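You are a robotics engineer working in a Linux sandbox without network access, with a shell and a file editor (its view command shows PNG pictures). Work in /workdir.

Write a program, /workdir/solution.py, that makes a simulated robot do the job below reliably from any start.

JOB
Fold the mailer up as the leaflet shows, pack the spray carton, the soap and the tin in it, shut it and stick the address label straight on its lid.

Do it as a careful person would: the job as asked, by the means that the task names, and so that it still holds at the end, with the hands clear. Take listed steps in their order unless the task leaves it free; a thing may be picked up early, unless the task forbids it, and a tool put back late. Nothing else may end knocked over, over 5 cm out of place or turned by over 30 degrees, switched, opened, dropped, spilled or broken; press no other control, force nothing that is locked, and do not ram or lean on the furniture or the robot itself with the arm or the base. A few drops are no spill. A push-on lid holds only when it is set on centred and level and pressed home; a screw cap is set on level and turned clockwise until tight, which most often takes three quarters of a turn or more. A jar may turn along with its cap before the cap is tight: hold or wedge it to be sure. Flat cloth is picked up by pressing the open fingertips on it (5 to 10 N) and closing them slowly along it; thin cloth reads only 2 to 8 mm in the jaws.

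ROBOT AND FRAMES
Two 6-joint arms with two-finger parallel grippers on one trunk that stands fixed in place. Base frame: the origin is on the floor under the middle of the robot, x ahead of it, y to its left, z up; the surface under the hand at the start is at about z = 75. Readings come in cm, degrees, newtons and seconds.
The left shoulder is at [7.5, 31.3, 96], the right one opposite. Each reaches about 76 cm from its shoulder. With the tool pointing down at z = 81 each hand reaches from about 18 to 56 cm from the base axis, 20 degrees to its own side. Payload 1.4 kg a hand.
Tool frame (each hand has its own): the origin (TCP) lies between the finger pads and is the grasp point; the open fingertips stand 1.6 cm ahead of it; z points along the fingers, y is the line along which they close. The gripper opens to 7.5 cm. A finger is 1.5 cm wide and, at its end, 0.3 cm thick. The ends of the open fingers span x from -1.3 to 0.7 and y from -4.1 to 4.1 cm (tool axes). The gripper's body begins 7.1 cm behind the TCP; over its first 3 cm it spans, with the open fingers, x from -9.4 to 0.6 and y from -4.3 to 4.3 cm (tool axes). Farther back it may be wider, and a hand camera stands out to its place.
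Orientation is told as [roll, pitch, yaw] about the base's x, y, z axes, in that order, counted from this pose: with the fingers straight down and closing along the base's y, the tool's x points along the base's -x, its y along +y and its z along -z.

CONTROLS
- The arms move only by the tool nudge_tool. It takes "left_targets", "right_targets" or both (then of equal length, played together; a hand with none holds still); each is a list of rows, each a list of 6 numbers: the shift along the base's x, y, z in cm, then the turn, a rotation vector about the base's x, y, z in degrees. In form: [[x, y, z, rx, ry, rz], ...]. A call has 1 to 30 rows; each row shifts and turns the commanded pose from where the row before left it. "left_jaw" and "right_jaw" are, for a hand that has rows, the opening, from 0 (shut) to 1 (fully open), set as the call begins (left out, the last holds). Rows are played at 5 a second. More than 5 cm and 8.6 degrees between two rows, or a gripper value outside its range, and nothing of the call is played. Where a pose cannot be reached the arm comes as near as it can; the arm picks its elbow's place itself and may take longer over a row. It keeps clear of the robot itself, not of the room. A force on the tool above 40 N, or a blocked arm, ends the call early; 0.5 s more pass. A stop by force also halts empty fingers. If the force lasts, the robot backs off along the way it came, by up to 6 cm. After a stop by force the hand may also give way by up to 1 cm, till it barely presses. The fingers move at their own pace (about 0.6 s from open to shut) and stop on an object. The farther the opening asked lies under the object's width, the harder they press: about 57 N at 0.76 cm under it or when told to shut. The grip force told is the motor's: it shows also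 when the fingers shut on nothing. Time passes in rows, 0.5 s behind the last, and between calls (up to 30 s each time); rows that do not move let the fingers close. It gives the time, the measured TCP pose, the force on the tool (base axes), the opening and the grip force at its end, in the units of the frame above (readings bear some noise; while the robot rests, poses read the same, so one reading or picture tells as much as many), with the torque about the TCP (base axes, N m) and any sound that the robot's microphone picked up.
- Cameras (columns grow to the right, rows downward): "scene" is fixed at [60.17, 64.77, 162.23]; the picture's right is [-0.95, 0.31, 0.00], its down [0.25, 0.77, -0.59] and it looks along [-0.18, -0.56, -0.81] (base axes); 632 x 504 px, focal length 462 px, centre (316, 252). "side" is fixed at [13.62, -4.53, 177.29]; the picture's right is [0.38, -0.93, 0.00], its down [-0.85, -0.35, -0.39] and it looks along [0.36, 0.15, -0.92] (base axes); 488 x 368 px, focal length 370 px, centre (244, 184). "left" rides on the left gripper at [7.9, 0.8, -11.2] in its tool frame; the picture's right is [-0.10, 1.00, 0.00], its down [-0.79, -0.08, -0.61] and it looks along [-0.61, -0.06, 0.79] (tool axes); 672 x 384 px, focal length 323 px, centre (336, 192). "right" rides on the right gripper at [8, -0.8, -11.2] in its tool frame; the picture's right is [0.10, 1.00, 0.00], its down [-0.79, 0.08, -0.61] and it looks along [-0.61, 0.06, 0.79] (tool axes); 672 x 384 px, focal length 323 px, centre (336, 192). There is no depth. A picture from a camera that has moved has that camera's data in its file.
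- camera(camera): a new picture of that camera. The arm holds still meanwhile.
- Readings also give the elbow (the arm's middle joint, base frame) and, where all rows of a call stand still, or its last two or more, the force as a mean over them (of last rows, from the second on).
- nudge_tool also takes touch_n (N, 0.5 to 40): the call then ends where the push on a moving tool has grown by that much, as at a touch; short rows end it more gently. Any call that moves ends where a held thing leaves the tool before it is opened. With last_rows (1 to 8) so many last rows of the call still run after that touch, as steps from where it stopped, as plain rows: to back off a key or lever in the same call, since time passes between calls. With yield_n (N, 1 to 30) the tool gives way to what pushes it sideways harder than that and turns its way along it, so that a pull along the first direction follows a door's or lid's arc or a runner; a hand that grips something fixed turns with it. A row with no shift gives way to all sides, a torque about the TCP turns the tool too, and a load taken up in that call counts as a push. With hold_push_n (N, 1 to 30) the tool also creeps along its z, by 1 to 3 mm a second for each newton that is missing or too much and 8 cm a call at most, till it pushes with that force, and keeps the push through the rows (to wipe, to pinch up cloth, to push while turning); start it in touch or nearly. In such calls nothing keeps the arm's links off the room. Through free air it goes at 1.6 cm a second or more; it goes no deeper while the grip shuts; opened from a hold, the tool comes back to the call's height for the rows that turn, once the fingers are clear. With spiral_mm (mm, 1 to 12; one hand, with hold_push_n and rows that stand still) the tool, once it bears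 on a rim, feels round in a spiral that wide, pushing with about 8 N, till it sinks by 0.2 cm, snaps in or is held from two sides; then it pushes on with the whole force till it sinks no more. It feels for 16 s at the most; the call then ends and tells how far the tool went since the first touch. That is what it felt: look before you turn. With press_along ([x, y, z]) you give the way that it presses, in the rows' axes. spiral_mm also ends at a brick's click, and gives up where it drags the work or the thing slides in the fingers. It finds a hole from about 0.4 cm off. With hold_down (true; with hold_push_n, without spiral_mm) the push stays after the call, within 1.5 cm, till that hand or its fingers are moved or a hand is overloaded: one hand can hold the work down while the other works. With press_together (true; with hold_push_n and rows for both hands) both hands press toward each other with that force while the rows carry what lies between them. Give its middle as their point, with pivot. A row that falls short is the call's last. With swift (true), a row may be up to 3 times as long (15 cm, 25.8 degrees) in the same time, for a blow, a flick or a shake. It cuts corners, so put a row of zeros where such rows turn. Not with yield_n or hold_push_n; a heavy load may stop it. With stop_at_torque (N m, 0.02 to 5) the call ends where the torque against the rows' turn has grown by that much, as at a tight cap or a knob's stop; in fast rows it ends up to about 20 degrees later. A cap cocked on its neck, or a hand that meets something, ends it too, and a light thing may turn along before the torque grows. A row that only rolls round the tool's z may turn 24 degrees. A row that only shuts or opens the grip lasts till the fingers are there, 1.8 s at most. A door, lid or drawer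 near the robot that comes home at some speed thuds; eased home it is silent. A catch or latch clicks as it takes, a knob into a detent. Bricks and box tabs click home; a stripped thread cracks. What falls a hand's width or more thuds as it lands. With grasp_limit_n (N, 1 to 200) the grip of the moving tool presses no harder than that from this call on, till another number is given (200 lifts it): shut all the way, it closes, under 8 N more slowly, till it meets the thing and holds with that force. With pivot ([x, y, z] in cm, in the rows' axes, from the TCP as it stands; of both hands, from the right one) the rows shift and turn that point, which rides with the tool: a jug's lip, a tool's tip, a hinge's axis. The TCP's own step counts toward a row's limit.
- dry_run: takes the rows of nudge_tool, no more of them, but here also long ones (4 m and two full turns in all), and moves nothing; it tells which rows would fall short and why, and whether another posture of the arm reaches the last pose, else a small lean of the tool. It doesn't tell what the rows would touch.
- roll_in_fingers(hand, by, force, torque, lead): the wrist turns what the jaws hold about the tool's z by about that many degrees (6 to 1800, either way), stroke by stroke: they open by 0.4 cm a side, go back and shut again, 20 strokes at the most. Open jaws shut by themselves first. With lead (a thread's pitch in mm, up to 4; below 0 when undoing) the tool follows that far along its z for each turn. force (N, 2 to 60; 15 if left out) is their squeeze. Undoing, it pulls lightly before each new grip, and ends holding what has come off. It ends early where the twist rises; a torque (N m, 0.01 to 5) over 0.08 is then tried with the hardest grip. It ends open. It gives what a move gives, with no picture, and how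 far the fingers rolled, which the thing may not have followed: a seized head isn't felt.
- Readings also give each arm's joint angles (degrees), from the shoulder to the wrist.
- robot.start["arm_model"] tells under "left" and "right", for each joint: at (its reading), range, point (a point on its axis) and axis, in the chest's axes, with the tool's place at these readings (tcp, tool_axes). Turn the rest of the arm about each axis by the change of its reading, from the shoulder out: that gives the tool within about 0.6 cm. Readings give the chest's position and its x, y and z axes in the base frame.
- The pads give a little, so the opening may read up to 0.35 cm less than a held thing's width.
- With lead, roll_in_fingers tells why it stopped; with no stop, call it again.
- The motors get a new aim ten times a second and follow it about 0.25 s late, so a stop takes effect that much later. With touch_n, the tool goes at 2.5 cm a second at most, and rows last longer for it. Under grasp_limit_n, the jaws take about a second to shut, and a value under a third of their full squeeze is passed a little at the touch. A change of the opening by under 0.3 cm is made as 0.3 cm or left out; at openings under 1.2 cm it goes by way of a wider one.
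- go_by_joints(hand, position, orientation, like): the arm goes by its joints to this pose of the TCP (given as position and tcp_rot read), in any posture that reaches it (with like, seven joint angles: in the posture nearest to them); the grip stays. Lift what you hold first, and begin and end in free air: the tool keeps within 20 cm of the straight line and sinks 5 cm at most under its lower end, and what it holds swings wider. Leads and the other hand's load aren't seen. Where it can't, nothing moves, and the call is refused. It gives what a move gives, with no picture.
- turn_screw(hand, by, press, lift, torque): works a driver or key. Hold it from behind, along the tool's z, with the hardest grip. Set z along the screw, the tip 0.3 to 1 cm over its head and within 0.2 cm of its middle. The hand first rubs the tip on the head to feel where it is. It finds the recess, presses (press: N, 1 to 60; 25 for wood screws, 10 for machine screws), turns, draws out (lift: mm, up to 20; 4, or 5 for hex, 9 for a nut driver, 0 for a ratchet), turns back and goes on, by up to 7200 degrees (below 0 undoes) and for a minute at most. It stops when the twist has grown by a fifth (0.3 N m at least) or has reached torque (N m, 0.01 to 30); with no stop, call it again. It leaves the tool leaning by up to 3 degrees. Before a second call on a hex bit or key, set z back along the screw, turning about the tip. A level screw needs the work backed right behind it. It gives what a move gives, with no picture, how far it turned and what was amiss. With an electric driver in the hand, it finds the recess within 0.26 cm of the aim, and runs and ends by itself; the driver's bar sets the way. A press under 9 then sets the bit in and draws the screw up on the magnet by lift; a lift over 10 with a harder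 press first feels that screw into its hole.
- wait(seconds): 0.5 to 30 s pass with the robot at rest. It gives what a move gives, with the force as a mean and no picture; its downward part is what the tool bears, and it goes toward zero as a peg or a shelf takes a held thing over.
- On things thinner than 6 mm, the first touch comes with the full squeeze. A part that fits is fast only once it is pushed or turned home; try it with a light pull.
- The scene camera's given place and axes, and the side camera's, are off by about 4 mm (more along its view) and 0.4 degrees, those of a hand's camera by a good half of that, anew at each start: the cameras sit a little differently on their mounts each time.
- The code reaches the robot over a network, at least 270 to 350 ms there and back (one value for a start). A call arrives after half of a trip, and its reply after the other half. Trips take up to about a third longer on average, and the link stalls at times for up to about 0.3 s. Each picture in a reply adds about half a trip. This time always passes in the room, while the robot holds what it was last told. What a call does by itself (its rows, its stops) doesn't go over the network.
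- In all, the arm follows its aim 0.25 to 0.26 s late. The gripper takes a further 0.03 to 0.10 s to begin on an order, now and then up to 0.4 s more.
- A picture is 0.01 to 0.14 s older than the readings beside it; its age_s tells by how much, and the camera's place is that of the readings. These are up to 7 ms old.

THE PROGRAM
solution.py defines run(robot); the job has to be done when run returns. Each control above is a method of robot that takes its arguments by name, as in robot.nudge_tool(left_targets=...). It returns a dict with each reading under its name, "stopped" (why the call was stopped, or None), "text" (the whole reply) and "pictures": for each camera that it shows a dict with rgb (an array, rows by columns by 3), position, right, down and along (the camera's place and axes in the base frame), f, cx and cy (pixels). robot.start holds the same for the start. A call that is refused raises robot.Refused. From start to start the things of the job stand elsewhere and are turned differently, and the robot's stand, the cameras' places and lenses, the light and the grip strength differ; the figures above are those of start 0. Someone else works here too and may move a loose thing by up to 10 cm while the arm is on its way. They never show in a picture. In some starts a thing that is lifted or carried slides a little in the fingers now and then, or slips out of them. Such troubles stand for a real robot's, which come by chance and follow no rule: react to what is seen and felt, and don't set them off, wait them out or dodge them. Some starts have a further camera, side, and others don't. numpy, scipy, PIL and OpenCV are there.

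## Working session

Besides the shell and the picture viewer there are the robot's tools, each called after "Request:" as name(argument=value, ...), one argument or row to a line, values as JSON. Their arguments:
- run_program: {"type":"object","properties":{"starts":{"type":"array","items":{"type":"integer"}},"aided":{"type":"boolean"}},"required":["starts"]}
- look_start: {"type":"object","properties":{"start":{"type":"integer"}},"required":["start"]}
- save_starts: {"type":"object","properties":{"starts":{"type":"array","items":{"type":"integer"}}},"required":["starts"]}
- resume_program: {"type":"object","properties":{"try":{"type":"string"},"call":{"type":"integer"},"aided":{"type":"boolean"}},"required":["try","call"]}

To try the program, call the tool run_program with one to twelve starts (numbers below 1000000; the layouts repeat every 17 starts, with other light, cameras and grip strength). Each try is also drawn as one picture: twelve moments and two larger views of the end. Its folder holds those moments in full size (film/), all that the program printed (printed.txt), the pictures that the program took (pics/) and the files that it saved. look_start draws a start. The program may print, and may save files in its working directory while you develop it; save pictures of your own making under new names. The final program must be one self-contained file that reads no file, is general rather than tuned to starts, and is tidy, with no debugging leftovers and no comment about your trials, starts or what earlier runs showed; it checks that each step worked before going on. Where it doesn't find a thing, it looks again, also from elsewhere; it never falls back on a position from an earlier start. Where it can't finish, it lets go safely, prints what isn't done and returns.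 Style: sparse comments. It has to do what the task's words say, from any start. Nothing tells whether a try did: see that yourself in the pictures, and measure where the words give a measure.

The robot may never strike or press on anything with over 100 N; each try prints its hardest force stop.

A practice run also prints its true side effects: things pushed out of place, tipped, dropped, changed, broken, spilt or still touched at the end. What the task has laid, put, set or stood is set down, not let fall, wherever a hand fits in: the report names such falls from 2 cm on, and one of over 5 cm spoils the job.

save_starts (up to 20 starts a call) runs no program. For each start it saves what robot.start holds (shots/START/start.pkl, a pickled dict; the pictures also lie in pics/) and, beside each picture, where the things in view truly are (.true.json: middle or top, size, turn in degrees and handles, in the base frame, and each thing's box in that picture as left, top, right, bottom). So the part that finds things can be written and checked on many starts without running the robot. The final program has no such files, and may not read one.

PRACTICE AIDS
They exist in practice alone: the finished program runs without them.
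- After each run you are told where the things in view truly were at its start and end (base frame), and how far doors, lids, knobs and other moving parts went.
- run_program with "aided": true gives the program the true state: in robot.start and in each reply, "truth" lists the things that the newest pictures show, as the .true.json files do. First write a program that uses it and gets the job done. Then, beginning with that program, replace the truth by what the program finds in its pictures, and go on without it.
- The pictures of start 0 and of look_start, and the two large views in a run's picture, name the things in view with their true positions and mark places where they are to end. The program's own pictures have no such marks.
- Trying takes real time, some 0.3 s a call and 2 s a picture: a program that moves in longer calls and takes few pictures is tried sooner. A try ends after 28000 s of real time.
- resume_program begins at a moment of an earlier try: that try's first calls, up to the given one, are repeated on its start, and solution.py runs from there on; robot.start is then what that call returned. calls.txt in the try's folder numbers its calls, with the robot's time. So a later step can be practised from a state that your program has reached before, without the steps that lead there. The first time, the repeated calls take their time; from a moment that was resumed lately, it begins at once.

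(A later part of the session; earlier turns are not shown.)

Request:
run_program(
  starts=[52,54,56,62],
  aided=true,
)

```text
start 52: the program ran to its end; ended at 502 s after 280 calls; force stops 1, the hardest at 40 N; side effects: order box right side is still touched; order box right inner is still touched; order box left front ear is still touched; order box right roll is still touched; picture: runs/088_start52/film.png
truly, at the start (base frame, cm): mailer middle [45.6, -1.1, 75.1], turned -65.0 degrees; spray carton middle [42.2, 31.2, 75.9], turned 37.0 degrees; mailer inside top [46.0, -1.0, 75.3], turned -65.0 degrees; soap middle [38.9, -32.6, 75.8], turned -35.0 degrees; tin middle [64.2, 30.2, 75.8], turned 52.0 degrees; address label middle [53.0, -43.1, 82.5], turned -59.0 degrees; mailer right front ear middle [42.5, -15.8, 75.1], turned to -0.0 degrees (shut 90.0, open 0.0); mailer front wall middle [37.4, -5.0, 75.1], turned to 0.0 degrees (shut 90.0, open 0.0); mailer right outer wall middle [51.2, -13.2, 75.1], turned to -0.0 degrees (shut 90.0, open 0.0); mailer left front ear middle [32.4, 6.0, 75.1], turned to -0.0 degrees (shut 90.0, open 0.0); mailer right wall top middle [52.8, -16.6, 75.1], turned to 0.0 degrees (shut 90.0, open 0.0); mailer left inner wall middle [36.9, 17.7, 75.1], turned to 0.0 degrees (shut 90.0, open 0.0); mailer right inner wall middle [54.4, -20.0, 75.1], turned to 0.0 degrees (shut 90.0, open 0.0); mailer left wall top middle [38.4, 14.4, 75.1], turned to 0.0 degrees (shut 90.0, open 0.0); mailer left outer wall middle [40.0, 10.9, 75.1], turned to -0.0 degrees (shut 90.0, open 0.0); mailer right back ear middle [58.8, -8.3, 75.1], turned to 0.0 degrees (shut 90.0, open 0.0)
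truly, at the end (base frame, cm): mailer middle [37.2, 2.9, 75.1], turned -99.0 degrees; spray carton middle [49.6, 34.8, 75.9], turned 41.0 degrees; mailer inside top [37.6, 2.8, 75.3], turned -99.0 degrees; soap middle [38.9, -32.6, 75.8], turned -35.0 degrees; tin middle [53.9, 26.2, 75.8], turned 48.0 degrees; address label middle [53.0, -43.1, 82.5], turned -59.0 degrees; mailer right outer wall middle [35.6, -6.8, 78.6], turned to 90.2 degrees (shut 90.0, open 0.0); mailer right inner wall middle [35.7, -6.2, 78.6], turned to 87.4 degrees (shut 90.0, open 0.0); mailer right front ear middle [32.5, -6.0, 78.5], turned to 89.8 degrees (shut 90.0, open 0.0); mailer right wall top middle [35.7, -6.4, 82.0], turned to 93.1 degrees (shut 90.0, open 0.0); mailer left front ear middle [35.6, 12.7, 78.5], turned to 92.4 degrees (shut 90.0, open 0.0); mailer right back ear middle [43.5, -7.8, 78.6], turned to 90.0 degrees (shut 90.0, open 0.0); mailer left back ear middle [46.6, 11.4, 78.6], turned to 79.5 degrees (shut 90.0, open 0.0); mailer front wall middle [31.6, 3.8, 78.6], turned to 89.1 degrees (shut 90.0, open 0.0); mailer left outer wall middle [39.4, 16.0, 75.2], turned to 0.3 degrees (shut 90.0, open 0.0); mailer back wall middle [46.0, 1.4, 76.3], turned to 19.9 degrees (shut 90.0, open 0.0)
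truly, parts that move: mailer right front ear turns from 90 (shut) to 0 (open) degrees: -0 at the start, -1.6 to 172 on the way, 89.8 at the end; mailer front wall turns from 90 (shut) to 0 (open) degrees: 0 at the start, 0 to 123.9 on the way, 89.1 at the end; mailer right outer wall turns from 90 (shut) to 0 (open) degrees: -0 at the start, -0.5 to 90.8 on the way, 90.2 at the end; mailer left front ear turns from 90 (shut) to 0 (open) degrees: -0 at the start, -0 to 172 on the way, 92.4 at the end; mailer right wall top turns from 90 (shut) to 0 (open) degrees: 0 at the start, 0 to 97.9 on the way, 93.1 at the end; mailer left inner wall turns from 90 (shut) to 0 (open) degrees: 0 at the start, 0 to 45.1 on the way, 18.4 at the end; mailer right inner wall turns from 90 (shut) to 0 (open) degrees: 0 at the start, 0 to 109.2 on the way, 87.4 at the end; mailer left wall top turns from 90 (shut) to 0 (open) degrees: 0 at the start, 0 to 15.1 on the way, 1.7 at the end

start 54: the program ran to its end; ended at 319 s after 174 calls; force stops 1, the hardest at 42 N; side effects: order box front is still touched; picture: runs/088_start54/film.png
truly, at the start (base frame, cm): mailer middle [40.2, 9.2, 75.1], turned -89.0 degrees; spray carton middle [42.0, 47.9, 75.9], turned -150.0 degrees; mailer inside top [40.6, 9.3, 75.3], turned -89.0 degrees; soap middle [31.4, -19.2, 75.8], turned 57.0 degrees; tin middle [29.3, 31.5, 75.8], turned 24.0 degrees; address label middle [54.8, -23.6, 82.5], turned -67.0 degrees; mailer left front ear middle [30.9, 21.1, 75.1], turned to -0.0 degrees (shut 90.0, open 0.0); mailer right front ear middle [31.5, -3.0, 75.1], turned to -0.0 degrees (shut 90.0, open 0.0); mailer left outer wall middle [39.9, 22.5, 75.1],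 turned to -0.0 degrees (shut 90.0, open 0.0); mailer left wall top middle [39.8, 26.3, 75.1], turned to 0.0 degrees (shut 90.0, open 0.0); mailer left inner wall middle [39.7, 30.1, 75.1], turned to 0.0 degrees (shut 90.0, open 0.0); mailer front wall middle [31.1, 9.0, 75.1], turned to 0.0 degrees (shut 90.0, open 0.0); mailer right wall top middle [40.6, -7.8, 75.1], turned to 0.0 degrees (shut 90.0, open 0.0); mailer right outer wall middle [40.5, -4.0, 75.1], turned to -0.0 degrees (shut 90.0, open 0.0); mailer right inner wall middle [40.6, -11.6, 75.1], turned to 0.0 degrees (shut 90.0, open 0.0); mailer left back ear middle [48.9, 21.5, 75.1], turned to 0.0 degrees (shut 90.0, open 0.0)
truly, at the end (base frame, cm): mailer middle [35.3, 8.7, 75.1], turned -105.0 degrees; spray carton middle [42.0, 47.9, 75.9], turned -150.0 degrees; mailer inside top [35.7, 8.6, 75.3], turned -105.0 degrees; soap middle [30.6, -24.9, 75.8], turned 48.0 degrees; tin middle [30.5, 40.9, 75.8], turned 43.0 degrees; address label middle [54.8, -23.6, 82.5], turned -67.0 degrees; mailer front wall middle [29.1, 10.4, 78.5], turned to 77.7 degrees (shut 90.0, open 0.0); mailer right front ear middle [26.0, -1.2, 78.4], turned to -1.4 degrees (shut 90.0, open 0.0); mailer left back ear middle [45.8, 15.6, 78.3], turned to 92.3 degrees (shut 90.0, open 0.0); mailer left front ear middle [32.2, 22.0, 78.4], turned to -1.2 degrees (shut 90.0, open 0.0); mailer left outer wall middle [38.7, 21.6, 75.2], turned to 0.0 degrees (shut 90.0, open 0.0); mailer right outer wall middle [31.9, -4.1, 75.2], turned to 0.5 degrees (shut 90.0, open 0.0); mailer left wall top middle [39.7, 25.2, 75.2], turned to 1.2 degrees (shut 90.0, open 0.0); mailer left inner wall middle [40.6, 28.6, 76.4], turned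 to 20.4 degrees (shut 90.0, open 0.0); mailer right back ear middle [40.9, -2.8, 78.3], turned to 85.9 degrees (shut 90.0, open 0.0); mailer right inner wall middle [30.0, -11.1, 76.7], turned to 18.7 degrees (shut 90.0, open 0.0)
truly, parts that move: mailer left front ear turns from 90 (shut) to 0 (open) degrees: -0 at the start, -1.3 to 0.7 on the way, -1.2 at the end; mailer right front ear turns from 90 (shut) to 0 (open) degrees: -0 at the start, -1.5 to -0 on the way, -1.4 at the end; mailer left outer wall turns from 90 (shut) to 0 (open) degrees: -0 at the start, -0 to 2.1 on the way, 0 at the end; mailer left wall top turns from 90 (shut) to 0 (open) degrees: 0 at the start, 0 to 13.9 on the way, 1.2 at the end; mailer left inner wall turns from 90 (shut) to 0 (open) degrees: 0 at the start, 0 to 48.6 on the way, 20.4 at the end; mailer front wall turns from 90 (shut) to 0 (open) degrees: 0 at the start, 0 to 135 on the way, 77.7 at the end; mailer right wall top turns from 90 (shut) to 0 (open) degrees: 0 at the start, 0 to 19.6 on the way, 5.8 at the end; mailer right outer wall turns from 90 (shut) to 0 (open) degrees: -0 at the start, -0.3 to 3.1 on the way, 0.5 at the end

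start 56: the program ran to its end; ended at 346 s after 193 calls; force stops 0; side effects: order box front is still touched; picture: runs/088_start56/film.png
truly, at the start (base frame, cm): mailer middle [28.8, 15.5, 75.1], turned -114.0 degrees; spray carton middle [38.8, 46.6, 75.9], turned -67.0 degrees; mailer inside top [29.2, 15.3, 75.3], turned -114.0 degrees; soap middle [27.2, -19.9, 75.8], turned -86.0 degrees; tin middle [48.7, 30.7, 75.8], turned 78.0 degrees; address label middle [35.7, -27.0, 82.5], turned -96.0 degrees; mailer right back ear middle [32.0, 0.8, 75.1], turned to 0.0 degrees (shut 90.0, open 0.0); mailer right wall top middle [21.7, -0.1, 75.1], turned to 0.0 degrees (shut 90.0, open 0.0); mailer right outer wall middle [23.3, 3.3, 75.1], turned to -0.0 degrees (shut 90.0, open 0.0); mailer right inner wall middle [20.2, -3.5, 75.1], turned to 0.0 degrees (shut 90.0, open 0.0); mailer right lid wing middle [40.6, -2.2, 75.1], turned to 0.0 degrees (shut 90.0, open 0.0); mailer right front ear middle [15.7, 8.2, 75.1], turned to -0.0 degrees (shut 90.0, open 0.0); mailer back wall middle [37.1, 11.7, 75.1], turned to -0.0 degrees (shut 90.0, open 0.0); mailer lid middle [45.2, 8.0, 75.1], turned to -0.0 degrees (shut 90.0, open 0.0); mailer front wall middle [20.5, 19.2, 75.1], turned to 0.0 degrees (shut 90.0, open 0.0); mailer left front ear middle [25.6, 30.1, 75.1], turned to -0.0 degrees (shut 90.0, open 0.0)
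truly, at the end (base frame, cm): mailer middle [36.1, 9.3, 75.1], turned -104.0 degrees; spray carton middle [30.6, 48.9, 75.9], turned -57.0 degrees; mailer inside top [36.5, 9.2, 75.3], turned -104.0 degrees; soap middle [27.2, -19.9, 75.8], turned -86.0 degrees; tin middle [53.7, 34.4, 75.8], turned 82.0 degrees; address label middle [35.7, -27.0, 82.5], turned -96.0 degrees; mailer front wall middle [29.9, 10.8, 78.5], turned to 77.0 degrees (shut 90.0, open 0.0); mailer right front ear middle [27.0, -0.8, 78.4], turned to -1.3 degrees (shut 90.0, open 0.0); mailer left back ear middle [46.5, 16.9, 78.3], turned to 83.0 degrees (shut 90.0, open 0.0); mailer left outer wall middle [39.3, 22.3, 75.2], turned to 0.0 degrees (shut 90.0, open 0.0); mailer left front ear middle [32.7, 22.5, 78.4], turned to -1.3 degrees (shut 90.0, open 0.0); mailer left wall top middle [40.2, 25.9, 75.2], turned to 1.4 degrees (shut 90.0, open 0.0); mailer right outer wall middle [33.0, -3.6, 75.2], turned to 0.2 degrees (shut 90.0, open 0.0); mailer left inner wall middle [41.0, 29.4, 76.3], turned to 17.7 degrees (shut 90.0, open 0.0); mailer right wall top middle [32.1, -7.3, 75.2], turned to 2.7 degrees (shut 90.0, open 0.0); mailer right back ear middle [42.0, -1.9, 78.3], turned to 89.6 degrees (shut 90.0, open 0.0)
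truly, parts that move: mailer right back ear turns from 90 (shut) to 0 (open) degrees: 0 at the start, -0.1 to 172 on the way, 89.6 at the end; mailer right wall top turns from 90 (shut) to 0 (open) degrees: 0 at the start, 0 to 14.3 on the way, 2.7 at the end; mailer right outer wall turns from 90 (shut) to 0 (open) degrees: -0 at the start, -0.5 to 2.6 on the way, 0.2 at the end; mailer right inner wall turns from 90 (shut) to 0 (open) degrees: 0 at the start, 0 to 41.9 on the way, 17 at the end; mailer right lid wing turns from 90 (shut) to 0 (open) degrees: 0 at the start, 0 to 0 on the way, 0 at the end; mailer right front ear turns from 90 (shut) to 0 (open) degrees: -0 at the start, -2.3 to -0 on the way, -1.3 at the end; mailer back wall turns from 90 (shut) to 0 (open) degrees: -0 at the start, -0 to 42 on the way, 12.9 at the end; mailer lid turns from 90 (shut) to 0 (open) degrees: -0 at the start, -0.8 to 18.6 on the way, 6 at the end

start 62: the program ran to its end; ended at 553 s after 324 calls; force stops 1, the hardest at 40 N; side effects: order box is still touched; order box lid is still touched; order box left front ear is still touched; order box left inner is still touched; picture: runs/088_start62/film.png
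truly, at the start (base frame, cm): mailer middle [29.4, 13.2, 75.1], turned -113.0 degrees; spray carton middle [47.5, 42.4, 75.9], turned -138.0 degrees; mailer inside top [29.7, 13.1, 75.3], turned -113.0 degrees; soap middle [23.1, -21.0, 75.8], turned -171.0 degrees; tin middle [49.0, 27.4, 75.8], turned -150.0 degrees; address label middle [37.8, -31.2, 82.5], turned -90.0 degrees; mailer right wall top middle [22.6, -2.4, 75.1], turned to 0.0 degrees (shut 90.0, open 0.0); mailer right outer wall middle [24.1, 1.0, 75.1], turned to -0.0 degrees (shut 90.0, open 0.0); mailer right inner wall middle [21.1, -5.8, 75.1], turned to 0.0 degrees (shut 90.0, open 0.0); mailer right back ear middle [32.8, -1.3, 75.1], turned to 0.0 degrees (shut 90.0, open 0.0); mailer right lid wing middle [41.4, -4.3, 75.1], turned to 0.0 degrees (shut 90.0, open 0.0); mailer back wall middle [37.7, 9.6, 75.1], turned to -0.0 degrees (shut 90.0, open 0.0); mailer front wall middle [21.1, 16.9, 75.1], turned to 0.0 degrees (shut 90.0, open 0.0); mailer left front ear middle [25.9, 27.8, 75.1], turned to -0.0 degrees (shut 90.0, open 0.0); mailer left outer wall middle [34.7, 25.4, 75.1], turned to -0.0 degrees (shut 90.0, open 0.0); mailer lid middle [45.9, 6.1, 75.1], turned to -0.0 degrees (shut 90.0, open 0.0)
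truly, at the end (base frame, cm): mailer middle [27.8, 14.4, 75.9], turned -107.0 degrees; spray carton middle [53.1, 44.2, 75.9], turned -138.0 degrees; mailer inside top [28.1, 14.3, 76.0], turned -107.0 degrees; soap middle [28.0, -22.0, 75.8], turned -178.0 degrees; tin middle [52.2, 34.5, 75.8], turned -142.0 degrees; address label middle [37.8, -31.2, 82.5], turned -90.0 degrees; mailer left outer wall middle [31.6, 27.1, 75.9], turned to -0.0 degrees (shut 90.0, open 0.0); mailer lid middle [45.0, 9.2, 75.1], turned to 0.2 degrees (shut 90.0, open 0.0); mailer right lid wing middle [41.7, -1.6, 75.2], turned to 0.9 degrees (shut 90.0, open 0.0); mailer left back ear middle [39.4, 22.0, 77.4], turned to 62.1 degrees (shut 90.0, open 0.0); mailer left front ear middle [25.9, 23.6, 80.4], turned to 119.6 degrees (shut 90.0, open 0.0); mailer left wall top middle [32.7, 30.8, 75.9], turned to -0.2 degrees (shut 90.0, open 0.0); mailer right back ear middle [33.5, 2.7, 77.7], turned to 88.3 degrees (shut 90.0, open 0.0); mailer back wall middle [36.4, 11.8, 75.2], turned to 7.0 degrees (shut 90.0, open 0.0); mailer tuck flap middle [53.2, 6.7, 75.2], turned to 0.7 degrees (shut 90.0, open 0.0); mailer left inner wall middle [33.9, 34.2, 76.8], turned to 15.5 degrees (shut 90.0, open 0.0)
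truly, parts that move: mailer right wall top turns from 90 (shut) to 0 (open) degrees: 0 at the start, 0 to 15.7 on the way, 2.6 at the end; mailer right outer wall turns from 90 (shut) to 0 (open) degrees: -0 at the start, -0.3 to 2.5 on the way, 0.1 at the end; mailer right inner wall turns from 90 (shut) to 0 (open) degrees: 0 at the start, 0 to 45.4 on the way, 18.3 at the end; mailer right back ear turns from 90 (shut) to 0 (open) degrees: 0 at the start, -0.1 to 172 on the way, 88.3 at the end; mailer right lid wing turns from 90 (shut) to 0 (open) degrees: 0 at the start, 0 to 1.1 on the way, 0.9 at the end; mailer back wall turns from 90 (shut) to 0 (open) degrees: -0 at the start, -0 to 32.3 on the way, 7 at the end; mailer front wall turns from 90 (shut) to 0 (open) degrees: 0 at the start, 0 to 134.7 on the way, 66 at the end; mailer left front ear turns from 90 (shut) to 0 (open) degrees: -0 at the start, -0.9 to 172 on the way, 119.6 at the end
```

```bash
cd /workdir; python3 dev/o.py 88 | grep -v "robots body" | cut -c1-200; 
```

```text
### 088_start52
== survey call 0 t 0 | @45.6,-1.1,25
== clear_table call 20 t 22 | @45.6,-1.1,25
== drag call 38 t 59 | @45.6,-1.1,25
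== raise_flaps 1 call 60 t 94 | @35.4,2.7,0
== raise_flaps -1 call 90 t 145 | lbear=96 linn=19 ltop=2 @35.5,2.7,0
== crease_back call 120 t 200 | rbear=96 rinn=17 rtop=2 @35.5,2.7,0
== fold_front call 149 t 262 | back=4 @38.6,1.8,8
 !! 176 ['stopped in row 2 (left hand): the force on the tool passed its limit at 40 N (the readings are from after the stop); the commanded pose is now the measured one']
== bar_walls call 222 t 399 | back=6 front=69 lbear=81 lfear=104 lid=7 rfear=103 @40.7,1.2,9
== roll_wall -1 call 259 t 461 | back=19 front=87 lid=5 rbear=87 @37.7,3.1,-10
 !! 273 ["right hand out of reach, approached as far as the arm can: row 4 (row 4: the arm would meet the robot's body; short by 1.0 cm and 2.0 degrees)"]
 !! 274 ['heard: click, click']
== end call 280 t 502 real 598 | front=89 lfear=92 rbear=90 rfear=90 rinn=87 rout=90 rtop=93 @37.2,2.9,-9
### 088_start54
== survey call 0 t 0 | @40.2,9.2,1
== clear_table call 20 t 22 | @40.2,9.2,1
== drag call 38 t 57 | @40.2,9.2,1
== raise_flaps 1 call 52 t 77 | @35.9,8.1,1
== raise_flaps -1 call 82 t 128 | lbear=96 linn=21 @35.9,8.2,1
== crease_back call 112 t 181 | rbear=96 rinn=19 rtop=6 @36.0,8.2,1
 !! 131 ["right hand out of reach, approached as far as the arm can: row 15 (row 15: the arm would meet the robot's body; short by 1.6 cm and 2.0 degrees)"]
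 !! 133 ["right hand out of reach, approached as far as the arm can: row 1 (row 1: the arm would meet the robot's body; short by 1.9 cm and 8.0 degrees)", 'stopped in row 2 (left hand): the force on t
== fold_front call 141 t 241 | back=10 rbear=86 @35.0,8.4,-16
 !! 151 ["right hand out of reach, approached as far as the arm can: row 2 (row 2: the arm would meet the robot's body; short by 1.0 cm and 2.0 degrees)"]
== EXC call 174 Unreachable('the left hand cannot reach [27 28 85]') ['fold_front:99', 'fold_front_ear:89'] | front=78 lbear=92 lfear=-1 lid=6 @35.3,8.7,-15
### 088_start56
== survey call 0 t 0 | @28.8,15.5,-24
== clear_table call 20 t 22 | @28.8,15.5,-24
== drag call 43 t 65 | @28.8,15.5,-24
== raise_flaps 1 call 70 t 101 | @34.6,10.5,-1
== raise_flaps -1 call 100 t 151 | lbear=96 linn=18 ltop=2 @34.7,10.6,-1
== crease_back call 130 t 204 | rbear=96 rinn=17 rtop=2 @34.7,10.6,-1
== fold_front call 159 t 266 | back=14 rbear=90 @35.8,11.0,-15
 !! 168 ['right hand out of reach, approached as far as the arm can: row 8 (row 8: the arm would meet the other arm; short by 0.4 cm and 1.0 degrees)']
 !! 180 ['stopped in row 12 (left hand): the held thing left the tool; the commanded pose is now the measured one']
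== EXC call 193 Unreachable('the left hand cannot reach [28 28 85]') ['fold_front:99', 'fold_front_ear:89'] | front=77 lbear=83 lid=6 @36.1,9.3,-14
### 088_start62
== survey call 0 t 0 | @29.4,13.2,-23
== clear_table call 20 t 21 | @29.4,13.2,-23
== drag call 47 t 72 | @29.4,13.2,-23
== raise_flaps 1 call 61 t 92 | @32.9,6.3,-2
== raise_flaps -1 call 91 t 143 | lbear=96 linn=20 ltop=2 @33.0,6.4,-2
== crease_back call 121 t 196 | rbear=96 rinn=19 rtop=2 @33.0,6.4,-2
== fold_front call 150 t 256 | back=6 rbear=91 @35.7,6.0,-9
 !! 202 ["right hand out of reach, approached as far as the arm can: row 1 (row 1: the arm would meet the robot's body; short by 1.3 cm and 1.0 degrees)"]
 !! 203 ["right hand out of reach, approached as far as the arm can: row 1 (row 1: the arm would meet the robot's body; short by 1.2 cm and 1.0 degrees)"]
 !! 214 ['stopped in row 6 (left hand): the force on the tool passed its limit at 40 N (the readings are from after the stop); the commanded pose is now the measured one']
== bar_walls call 223 t 388 | back=8 front=77 lbear=90 lfear=104 lid=7 rtop=3 tuck=6 @36.7,4.5,-11
== roll_wall -1 call 260 t 454 | front=69 lbear=49 lfear=117 rbear=88 @28.0,14.9,-17
 !! 274 ['stopped in row 4 (right hand): the arm was blocked (hand on something outside); the commanded pose is now the measured one']
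 !! 284 ['stopped in row 4 (right hand): the arm was blocked (hand on something outside); the commanded pose is now the measured one']
 !! 294 ['stopped in row 4 (right hand): the arm was blocked (hand on something outside); the commanded pose is now the measured one']
 !! 304 ['stopped in row 5 (right hand): the arm was blocked (hand on something outside); the commanded pose is now the measured one']
 !! 314 ['stopped in row 4 (right hand): the arm was blocked (hand on something outside); the commanded pose is now the measured one']
== EXC call 324 Failed('the tabs did not click home') ['roll_wall:151', 'seat_wall:166'] | back=7 front=66 lbear=62 lfear=120 lid=0 linn=16 tuck=1 @27.8,14.4,-17
```

```bash
cd /workdir; python3 dev/o.py 88 52 120:149 v | cut -c1-200; python3 dev/o.py 88 56 130:159 v | cut -c1-200;  python3 dev/o.py 88 52 255:280 v | cut -c1-200; python3 dev/mont.py 088_start52 3 0.7 44:53
```

```text
### 088_start52
 @120 L64 at [35.6 2.8 -0.2] err [0.1 0.1 -0.2] 1488 0.99
== crease_back call 120 t 200 | rbear=96 rinn=17 rtop=2 @35.5,2.7,0
#121 L10 l [-0.5 4.5 1.7] e [0.2 -0.1 0.1] F [-1 2 2] g 0.0 |
#122 L12 l [-0.5 4.5 0.3] e [-0.4 0.2 -0.4] F [-1 2 19] g 0.0 |
#123 L10 r [6.4 -9.4 11.6] e [-0.3 -0.1 -0.2] F [-5 -4 -1] g 4.0 |
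 @126 L104 at [35.6 2.8 -0.2] err [0.1 0.1 -0.2] 745 0.98
#127 L10 r [9.1 -9.4 6.2] e [0.1 -0.1 0.1] F [-6 -4 0] g 4.0 |
#128 L105 r [10 -9.4 3.3] e [0 -0.2 -0] F [-3 -2 1] g 4.0 |
#129 grip r 0.26 16.4 rbear=89
#130 L114 r [3.7 -9.4 5.2] e [0.9 -1.4 -0.2] F [8 0 -2] g 0.4 | @=(33.8, 2.2, -10, 0) back=26 lfear=1 lout=1
#131 L15 l [-0.5 4.5 0.3] e [-1 -0.2 -0.3] F [-1 0 13] g 0.0 |
#132 L116 r [3.7 -9.4 5.2] e [0.8 -1.4 -0.2] F [4 -2 1] g 0.4 | back=27
#133 L174 l [5.4 4.7 0.3] e [-0.3 0.7 -0.2] F [-3 1 12] g 0.0 | @=(36.4, 2.4, -6, 0) back=10 lid=-1 lout=0 rbear=90
#133 L174 r [9.6 -9.2 5.2] e [-0.1 -1.2 -1.2] F [0 -2 2] g 0.34 |
#134 L15 l [-0.5 4.5 0.3] e [-0.4 0.8 -0.4] F [1 0 19] g 0.0 |
 @138 L117 at [40.5 6.6 20.8] err [4.1 4.2 26.8] 52 0.07 rbear:96/90 back:73/10
#139 L118 r [2 -9.4 4.2] e [-1.8 -4.7 -1.2] F [3 -5 11] g 1.22 | back=3 linn=18 rbear=98
#141 L122 r [5.5 -9.4 5.6] e [-1.1 -4.2 -1.6] F [-7 -6 -3] g 0.77 | @=(38.5, 1.8, 8, 1) back=5 lbear=98 lid=0 lout=1 rbear=105
#142 grip r 3.47 0.5 @=(38.5, 1.8, 8, 0) back=4 lbear=96 lid=-1 rbear=124
#143 L14 r [3.3 -9.4 12.2] e [0.1 -0.1 0.4] F [1 -1 -1] g 3.47 | rbear=96
#144 L14 l [2.4 4.8 8.1] e [-0.1 0.2 0.1] F [0 -2 -1] g 0.0 | @=(38.6, 1.8, 8, 4)
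#145 L87 l [2.2 22.7 18] e [-0.1 0.2 0.1] F [-2 1 -3] g 0.0 |
#145 L87 r [-13.4 -18.4 18] e [0.2 -0 0.4] F [4 1 0] g 3.47 |
 @149 L123 at [38.6 2 7.9] err [-0 0.2 -0.1] 1143 0.82
== fold_front call 149 t 262 | back=4 @38.6,1.8,8
### 088_start56
 @130 L64 at [34.4 10.6 -1] err [-0.3 0 -0] 1459 0.97
== crease_back call 130 t 204 | rbear=96 rinn=17 rtop=2 @34.7,10.6,-1
#131 L10 l [-0.5 4.5 1.7] e [0 0.1 0] F [1 1 3] g 0.0 |
#132 L12 l [-0.5 4.5 0.3] e [-0.2 0.2 0] F [1 1 23] g 0.0 |
#133 L10 r [6.4 -9.4 11.6] e [0.1 -0.1 -0.2] F [-4 -5 0] g 3.99 |
 @136 L104 at [34.4 10.6 -1] err [-0.3 -0 -0] 775 0.97
#137 L10 r [9.1 -9.4 6.2] e [-0.1 -0.7 -0.3] F [-7 -6 0] g 3.99 |
#138 L105 r [10 -9.4 3.3] e [0 0.2 0.1] F [-5 -4 0] g 3.99 |
#139 grip r 0.24 16.2 rbear=90
#140 L114 r [3.7 -9.4 5.2] e [1.4 -1.2 -0.2] F [10 0 -2] g 0.36 | @=(33.2, 10.1, -9, 0) back=26
#141 L15 l [-0.5 4.6 0.3] e [-0.8 -0.2 0.1] F [0 1 16] g 0.0 | rbear=91
#142 L116 r [3.7 -9.4 5.2] e [1.3 -1.3 -0.2] F [8 -1 1] g 0.36 | rbear=90
#143 L174 l [6.5 5.1 0.3] e [-2.6 0.2 0.2] F [-7 0 14] g 0.0 | @=(36.9, 10.5, -6, 0) back=8 ltop=1 rbear=91
#143 L174 r [10.9 -8.8 5.2] e [0.2 -1.2 -1.3] F [4 1 4] g 0.33 |
#144 L15 l [-0.5 4.6 0.3] e [-2.7 0.3 0.1] F [-1 -1 22] g 0.0 |
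 @148 L117 at [36.6 10.5 -5.7] err [-0.3 0 0.3] 425 0.79 rbear:97/91 back:77/8
#149 L118 r [2 -9.4 4.2] e [1.5 -0.5 0.9] F [8 0 10] g 0.33 | @=(35.6, 11.0, -14, 0) back=42 lid=-1 rbear=87
#151 L122 r [5.5 -9.4 5.6] e [0.5 -0.7 -1.3] F [-4 -4 -5] g 0.39 | back=13 rbear=90
#152 grip r 3.48 0.1 back=14
#153 L14 r [3.3 -9.4 12.2] e [0 0.3 0.4] F [0 0 -2] g 3.48 |
#154 L14 l [3.4 9.9 8.1] e [-0.2 -0.1 0.3] F [0 -1 -3] g 0.0 | @=(35.8, 11.0, -15, 10)
#155 L87 l [-8.1 21.3 18] e [-0.3 0.3 0.1] F [1 -1 -2] g 0.0 |
#155 L87 r [-3.8 -22.5 18] e [0.2 0.2 0.7] F [3 3 1] g 3.48 |
 @159 L123 at [35.7 11.1 -15] err [-0.1 0.1 0] 925 0.65 back:5/14
== fold_front call 159 t 266 | back=14 rbear=90 @35.8,11.0,-15
### 088_start52
#255 L133 l [-0.5 4 6.2] e [0.4 0.5 -0.1] F [6 -3 18] g 6.7 | @=(37.7, 3.0, -10, 1) front=87 lout=1
 @259 L133 at [37.7 3.2 -9.6] err [0 0.1 0.4] 258 0.35 rfear:92/103 back:83/19 lid:-1/5
== roll_wall -1 call 259 t 461 | back=19 front=87 lid=5 rbear=87 @37.7,3.1,-10
#260 L10 r [-0.5 -26 1.2] e [0.2 0.1 0.3] F [0 1 3] g 0.0 | @=(37.6, 3.1, -10, 0) lfear=103
#261 L145 r [-0.5 -11.4 11.1] e [-0.2 -0.2 -0.2] F [-2 -4 0] g 0.0 | rinn=38 rout=61 rtop=13
#262 L146 r [-0.5 -12.8 9.6] e [0.2 0.1 0.3] F [1 2 0] g 7.46 | rinn=29 rout=81 rtop=8
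#263 L147 r [-0.5 -8.3 6.6] e [0.1 -0.4 -0.3] F [-1 -5 3] g 7.46 | rbear=90 rinn=42 rout=91 rtop=52
#264 L148 r [-0.5 -7.8 5.2] e [-0.1 0.3 -0.1] F [-1 -2 2] g 5.78 | rinn=40 rtop=73
#265 L148 r [-0.5 -7.9 4.3] e [-0.1 0.6 0.1] F [0 -1 4] g 4.58 | @=(37.6, 3.2, -10, 0) front=88 rfear=101 rinn=47 rout=90 rtop=80
#266 L149 r [3 -8.2 3.6] e [-1 0.7 -0.3] F [-1 0 4] g 3.79 | @=(38.1, 3.4, -7, 0) lfear=105 rfear=90 rinn=46 rout=89 rtop=98
#267 L150 r [3 -9.5 3.2] e [-0.2 1.3 0.5] F [0 3 0] g 1.95 | @=(38.3, 3.5, -5, 0) lfear=106 rfear=89 rinn=73 rtop=91
#268 grip r 1.95 5.1
#269 L157 r [3 -9.5 1.8] e [-0.1 1.3 1.4] F [-7 -1 13] g 2.0 |
#270 L159 r [3 -9.5 3.2] e [-0.1 1.3 0.2] F [-2 1 -3] g 2.0 | @=(38.2, 3.5, -6, 0) lfear=105 rinn=74
#271 grip r 0.86 55.1 @=(38.1, 3.5, -6, 0) back=20 lfear=104 rfear=90 rinn=109 rout=90 rtop=71
#272 L159 r [3 -9.5 3.2] e [-0.8 0.6 -0.2] F [-1 5 16] g 0.86 |
 !! 273 ["right hand out of reach, approached as far as the arm can: row 4 (row 4: the arm would meet the robot's body; short by 1.0 cm and 2.0 degrees)"]
#273 L160 r [2.1 -9.1 2.8] e [0 0 0] F [-3 5 23] g 0.85 |
 !! 274 ['heard: click, click']
#274 grip r 1.33 3.8 @=(37.3, 2.9, -9, 0) front=89 lfear=93 lout=0 rbear=89 rinn=86 rtop=94
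#275 grip r 0.86 55.2 @=(37.2, 2.9, -9, 0) rbear=90 rinn=87
#276 grip r 1.38 6.7
#277 grip r 0.86 55.3 rinn=88 rtop=93
#278 grip r 1.42 9.1 lfear=92
#279 L165 r [3 -9.5 3.2] e [-2.1 -0.8 -2.7] F [-6 7 23] g 1.38 |
#280 grip r 0.9 32.3 rinn=87
== end call 280 t 502 real 598 | front=89 lfear=92 rbear=90 rfear=90 rinn=87 rout=90 rtop=93 @37.2,2.9,-9
/workdir/runs/088_start52 9
```

```bash
cd /workdir; python3 dev/o.py 86 37 112:139 v | cut -c1-200; python3 dev/o.py 86 35 129:156 v | cut -c1-200;  python3 dev/o.py 86 45 134:161 v | cut -c1-200; python3 dev/o.py 86 45 234:249 v | cut -c1-200
```

```text
### 086_start37
 @112 L60 at [36.7 8.2 1.2] err [0 -0.1 0.2] 1416 1.0
== crease_back call 112 t 185 | lbear=93 rbear=96 rinn=16 rtop=2 @36.7,8.3,1
#113 L10 l [8.5 9.4 12.2] e [-0.4 0.2 -0.1] F [-6 2 -1] g 4.0 |
 @116 L100 at [36.7 8.2 1.3] err [0 -0.1 0.3] 934 0.98
#117 L10 l [9.8 9.4 6.3] e [-0 -0 0.2] F [-9 2 -1] g 4.0 |
#118 L101 l [10 9.4 3.3] e [0.3 -0.2 0] F [-8 2 0] g 4.0 |
#119 grip l 0.22 34.7 @=(36.8, 8.3, 2, 0) lbear=90
#120 L109 l [6 9.4 5.6] e [0.1 -0.1 0.1] F [4 -2 2] g 0.22 | @=(35.5, 8.2, 2, 0) back=40
#121 L10 r [3.7 -9.4 14.2] e [0.2 -0.1 0] F [-5 -4 -1] g 3.97 | @=(35.4, 8.2, 2, 0)
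 @124 L100 at [35.5 8.1 1.7] err [0.1 -0.1 -0.3] 679 0.97 rbear:91/96
#125 L10 r [6.4 -9.4 8.4] e [0.3 0.1 -0.1] F [-7 -4 0] g 3.97 |
#126 L101 r [6.9 -9.4 5.4] e [-0.2 -0.1 -0.2] F [-6 -4 0] g 3.97 |
#127 grip r 0.22 34.3 rbear=89
#128 grip l 4.02 0.0
#129 L111 l [-3 14 14] e [0.1 -0.1 0.3] F [-1 -1 -4] g 4.02 |
#130 L115 r [7.9 -9.7 4.1] e [0.7 0.4 0.7] F [1 0 14] g 0.22 | @=(35.8, 8.1, 2, 0) back=34
#132 L116 r [11.1 -9.7 5.6] e [-0.2 -0.2 -0.3] F [-6 -4 0] g 0.24 | @=(35.7, 7.4, 2, 30) back=18 lid=4 rbear=90
#133 grip r 3.54 0.1 @=(34.9, 7.4, 2, 19) back=19 lid=0
#134 L14 r [8.8 -9.7 12.2] e [-0 -0.2 0.2] F [4 4 -1] g 3.54 |
#135 L87 l [-5.3 22.2 18] e [0 0.1 0] F [-2 0 0] g 4.02 |
#135 L87 r [-6.7 -21.8 18] e [0.1 -0.3 0.3] F [0 1 1] g 3.54 |
 @139 L117 at [34.7 7.4 1.9] err [-0.2 -0 -0.1] 826 0.68 back:0/19
== fold_front call 139 t 239 | back=19 lbear=90 rbear=90 @34.9,7.4,2
### 086_start35
 @129 L60 at [35.9 2.9 2] err [0 0.2 -0] 1223 0.99
== crease_back call 129 t 202 | rbear=96 rinn=23 rtop=3 @35.9,2.7,2
#130 L10 l [8.5 9.4 12.2] e [-0.2 -0.1 -0.1] F [-1 1 -1] g 4.0 |
 @133 L100 at [35.9 2.8 2] err [0 0.1 0] 705 0.98
#134 L10 l [9.8 9.4 6.3] e [0.3 0 0.1] F [-7 3 -1] g 4.0 |
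#135 L101 l [10 9.4 3.3] e [-0.1 0.1 -0.1] F [-7 2 0] g 4.0 |
#136 grip l 0.22 55.4 @=(35.9, 2.8, 2, 0) lbear=90
#137 L109 l [6 9.4 5.6] e [-0.5 -0 -0] F [0 -1 4] g 0.22 | @=(35.3, 2.8, 2, 0) back=48
#138 L10 r [3.7 -9.4 14.2] e [-0.1 -0.1 -0.2] F [0 0 -1] g 3.98 |
 @141 L100 at [35.4 3 2.2] err [0.1 0.2 0.2] 713 0.97 lbear:95/90
#142 L10 r [5.7 -9.4 8.5] e [0.3 0 -0] F [-7 -4 -1] g 3.98 |
#143 L101 r [6.2 -9.4 5.6] e [-0.1 -0.3 -0.1] F [-5 -3 0] g 3.98 |
#144 grip r 0.22 33.3 @=(35.3, 2.7, 2, 0) rbear=90
#145 grip l 4.03 0.1
#146 L111 l [-3 14 14] e [0.1 -0.1 0.3] F [-3 -1 -3] g 4.03 | rinn=22
#147 L115 r [8 -9.6 4.1] e [-0.4 0.2 -0.1] F [-3 -1 16] g 0.22 | @=(40.8, 2.6, 3, 0) back=92
#149 L116 r [11.2 -9.6 5.6] e [0.1 0 -0.1] F [-6 -2 1] g 0.22 | @=(40.8, 2.7, 2, 0) back=55 rbear=89
#150 grip r 3.52 0.1 back=47
#151 L14 r [8.9 -9.6 12.2] e [-0.1 0.4 0.5] F [6 3 -1] g 3.52 |
#152 L87 l [-5.1 22.2 18] e [-0.1 0.1 0.1] F [-4 1 -2] g 4.03 |
#152 L87 r [-6.8 -21.8 18] e [0.1 -0.1 0.5] F [6 1 1] g 3.52 |
 @156 L117 at [40.9 2.9 2] err [0.1 0.2 0] 1037 0.98
== fold_front call 156 t 253 | back=47 lbear=90 rbear=89 @40.8,2.7,2
### 086_start45
 @134 L60 at [34 6.3 -1.6] err [0.1 0.3 0.4] 1254 0.99
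== crease_back call 134 t 219 | lbear=94 rbear=96 rinn=20 @33.9,6.0,-2
#135 L10 l [8.5 9.4 12.2] e [-0.4 0.2 -0.2] F [-6 2 -1] g 4.0 |
 @138 L100 at [34 6.3 -1.6] err [0.1 0.3 0.4] 756 0.95
#139 L10 l [9.8 9.4 6.3] e [-0 0.5 -0.1] F [-5 1 0] g 4.0 |
#140 L101 l [10 9.4 3.3] e [0.2 0 -0] F [-4 1 1] g 4.0 |
#141 grip l 0.19 50.8 @=(33.9, 6.1, -2, 0) lbear=89
#142 L109 l [6 9.4 5.6] e [-0.3 -0.3 -0.1] F [1 -1 4] g 0.21 | @=(33.0, 6.1, -2, 0) back=48 lbear=90
#143 L10 r [3.7 -9.4 14.2] e [0.3 -0.3 -0.1] F [-4 -4 0] g 4.03 |
 @146 L100 at [33.1 6.4 -1.8] err [0.1 0.3 0.2] 616 0.92
#147 L10 r [5.6 -9.4 8.5] e [0.1 -0.4 -0] F [-1 0 0] g 4.03 |
#148 L101 r [6.2 -9.4 5.6] e [0 -0 -0.1] F [-3 -1 1] g 4.03 |
#149 grip r 0.19 51.0 rbear=90
#150 grip l 4.02 0.1
#151 L111 l [-3 14 14] e [0.3 -0.4 0.2] F [-2 -1 -4] g 4.02 | rinn=19
#152 L115 r [10.3 -9.5 4.1] e [-0.1 -0.1 -0.1] F [0 0 16] g 0.21 | @=(40.3, 5.6, 0, 0) back=92 rbear=92
#154 L116 r [13.5 -9.5 5.6] e [0.1 -0 -0.2] F [-7 -3 0] g 0.19 | @=(40.6, 5.7, -2, 0) back=54 rbear=90
#155 grip r 3.5 0.0 back=47
#156 L14 r [11.2 -9.5 12.2] e [-0.1 0.3 0.4] F [-1 0 -2] g 3.5 |
#157 L87 l [-6.7 21.8 18] e [-0 -0.2 -0] F [-3 -1 -1] g 4.02 |
#157 L87 r [-5.3 -22.2 18] e [0.2 0.3 0.5] F [5 2 2] g 3.5 |
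 @161 L117 at [40.7 6 -1.9] err [0.1 0.3 0.1] 1056 0.97
== fold_front call 161 t 271 | back=47 lbear=90 rbear=90 @40.6,5.7,-2
### 086_start45
 @234 L97 at [41.5 6 -2.3] err [0.1 0.3 -0.3] 1143 0.89 rfear:94/103
== bar_walls call 234 t 404 | back=42 front=68 lbear=93 lfear=104 rfear=103 rtop=3 @41.4,5.7,-2
#235 L10 r [3.1 -9.4 13.7] e [-0.1 0.1 -0.4] F [-5 -5 -2] g 4.14 |
 @238 L100 at [41.5 6 -2.3] err [0.1 0.3 -0.3] 576 0.91 rfear:94/103
#239 L10 r [5.8 -9.4 8.3] e [-0 -0.1 -0.1] F [-7 -5 -1] g 4.14 |
#240 L101 r [6.7 -9.4 5.5] e [0.2 0.1 -0.1] F [-5 -2 0] g 4.14 |
#241 grip r 0.21 51.2 @=(41.5, 5.8, -3, 0)
#242 L123 r [2 -9.4 4.2] e [0.3 -0.2 0.3] F [1 1 13] g 0.21 | @=(40.7, 5.9, -3, 0) back=82 rout=1
#243 L126 r [1.6 -1.4 4.2] e [0.1 -0.2 0.5] F [-3 -7 6] g 0.21 | @=(36.7, 10.1, 22, 1) rbear=115
#244 L15 r [2 -9.4 4.2] e [0.1 -0.4 0.4] F [-1 0 14] g 0.21 | rbear=116
#245 L128 l [-7 15 15] e [0.3 0.1 0.3] F [6 1 1] g 5.57 | rbear=115
 @249 L128 at [37 10.1 22.1] err [0.3 0 0.1] 564 0.87 rbear:93/115 rfear:94/103
== EXC call 249 Unreachable('the left hand cannot reach [32 14 86]') ['bar_walls:130'] | back=82 rbear=115 @36.7,10.1,22
```

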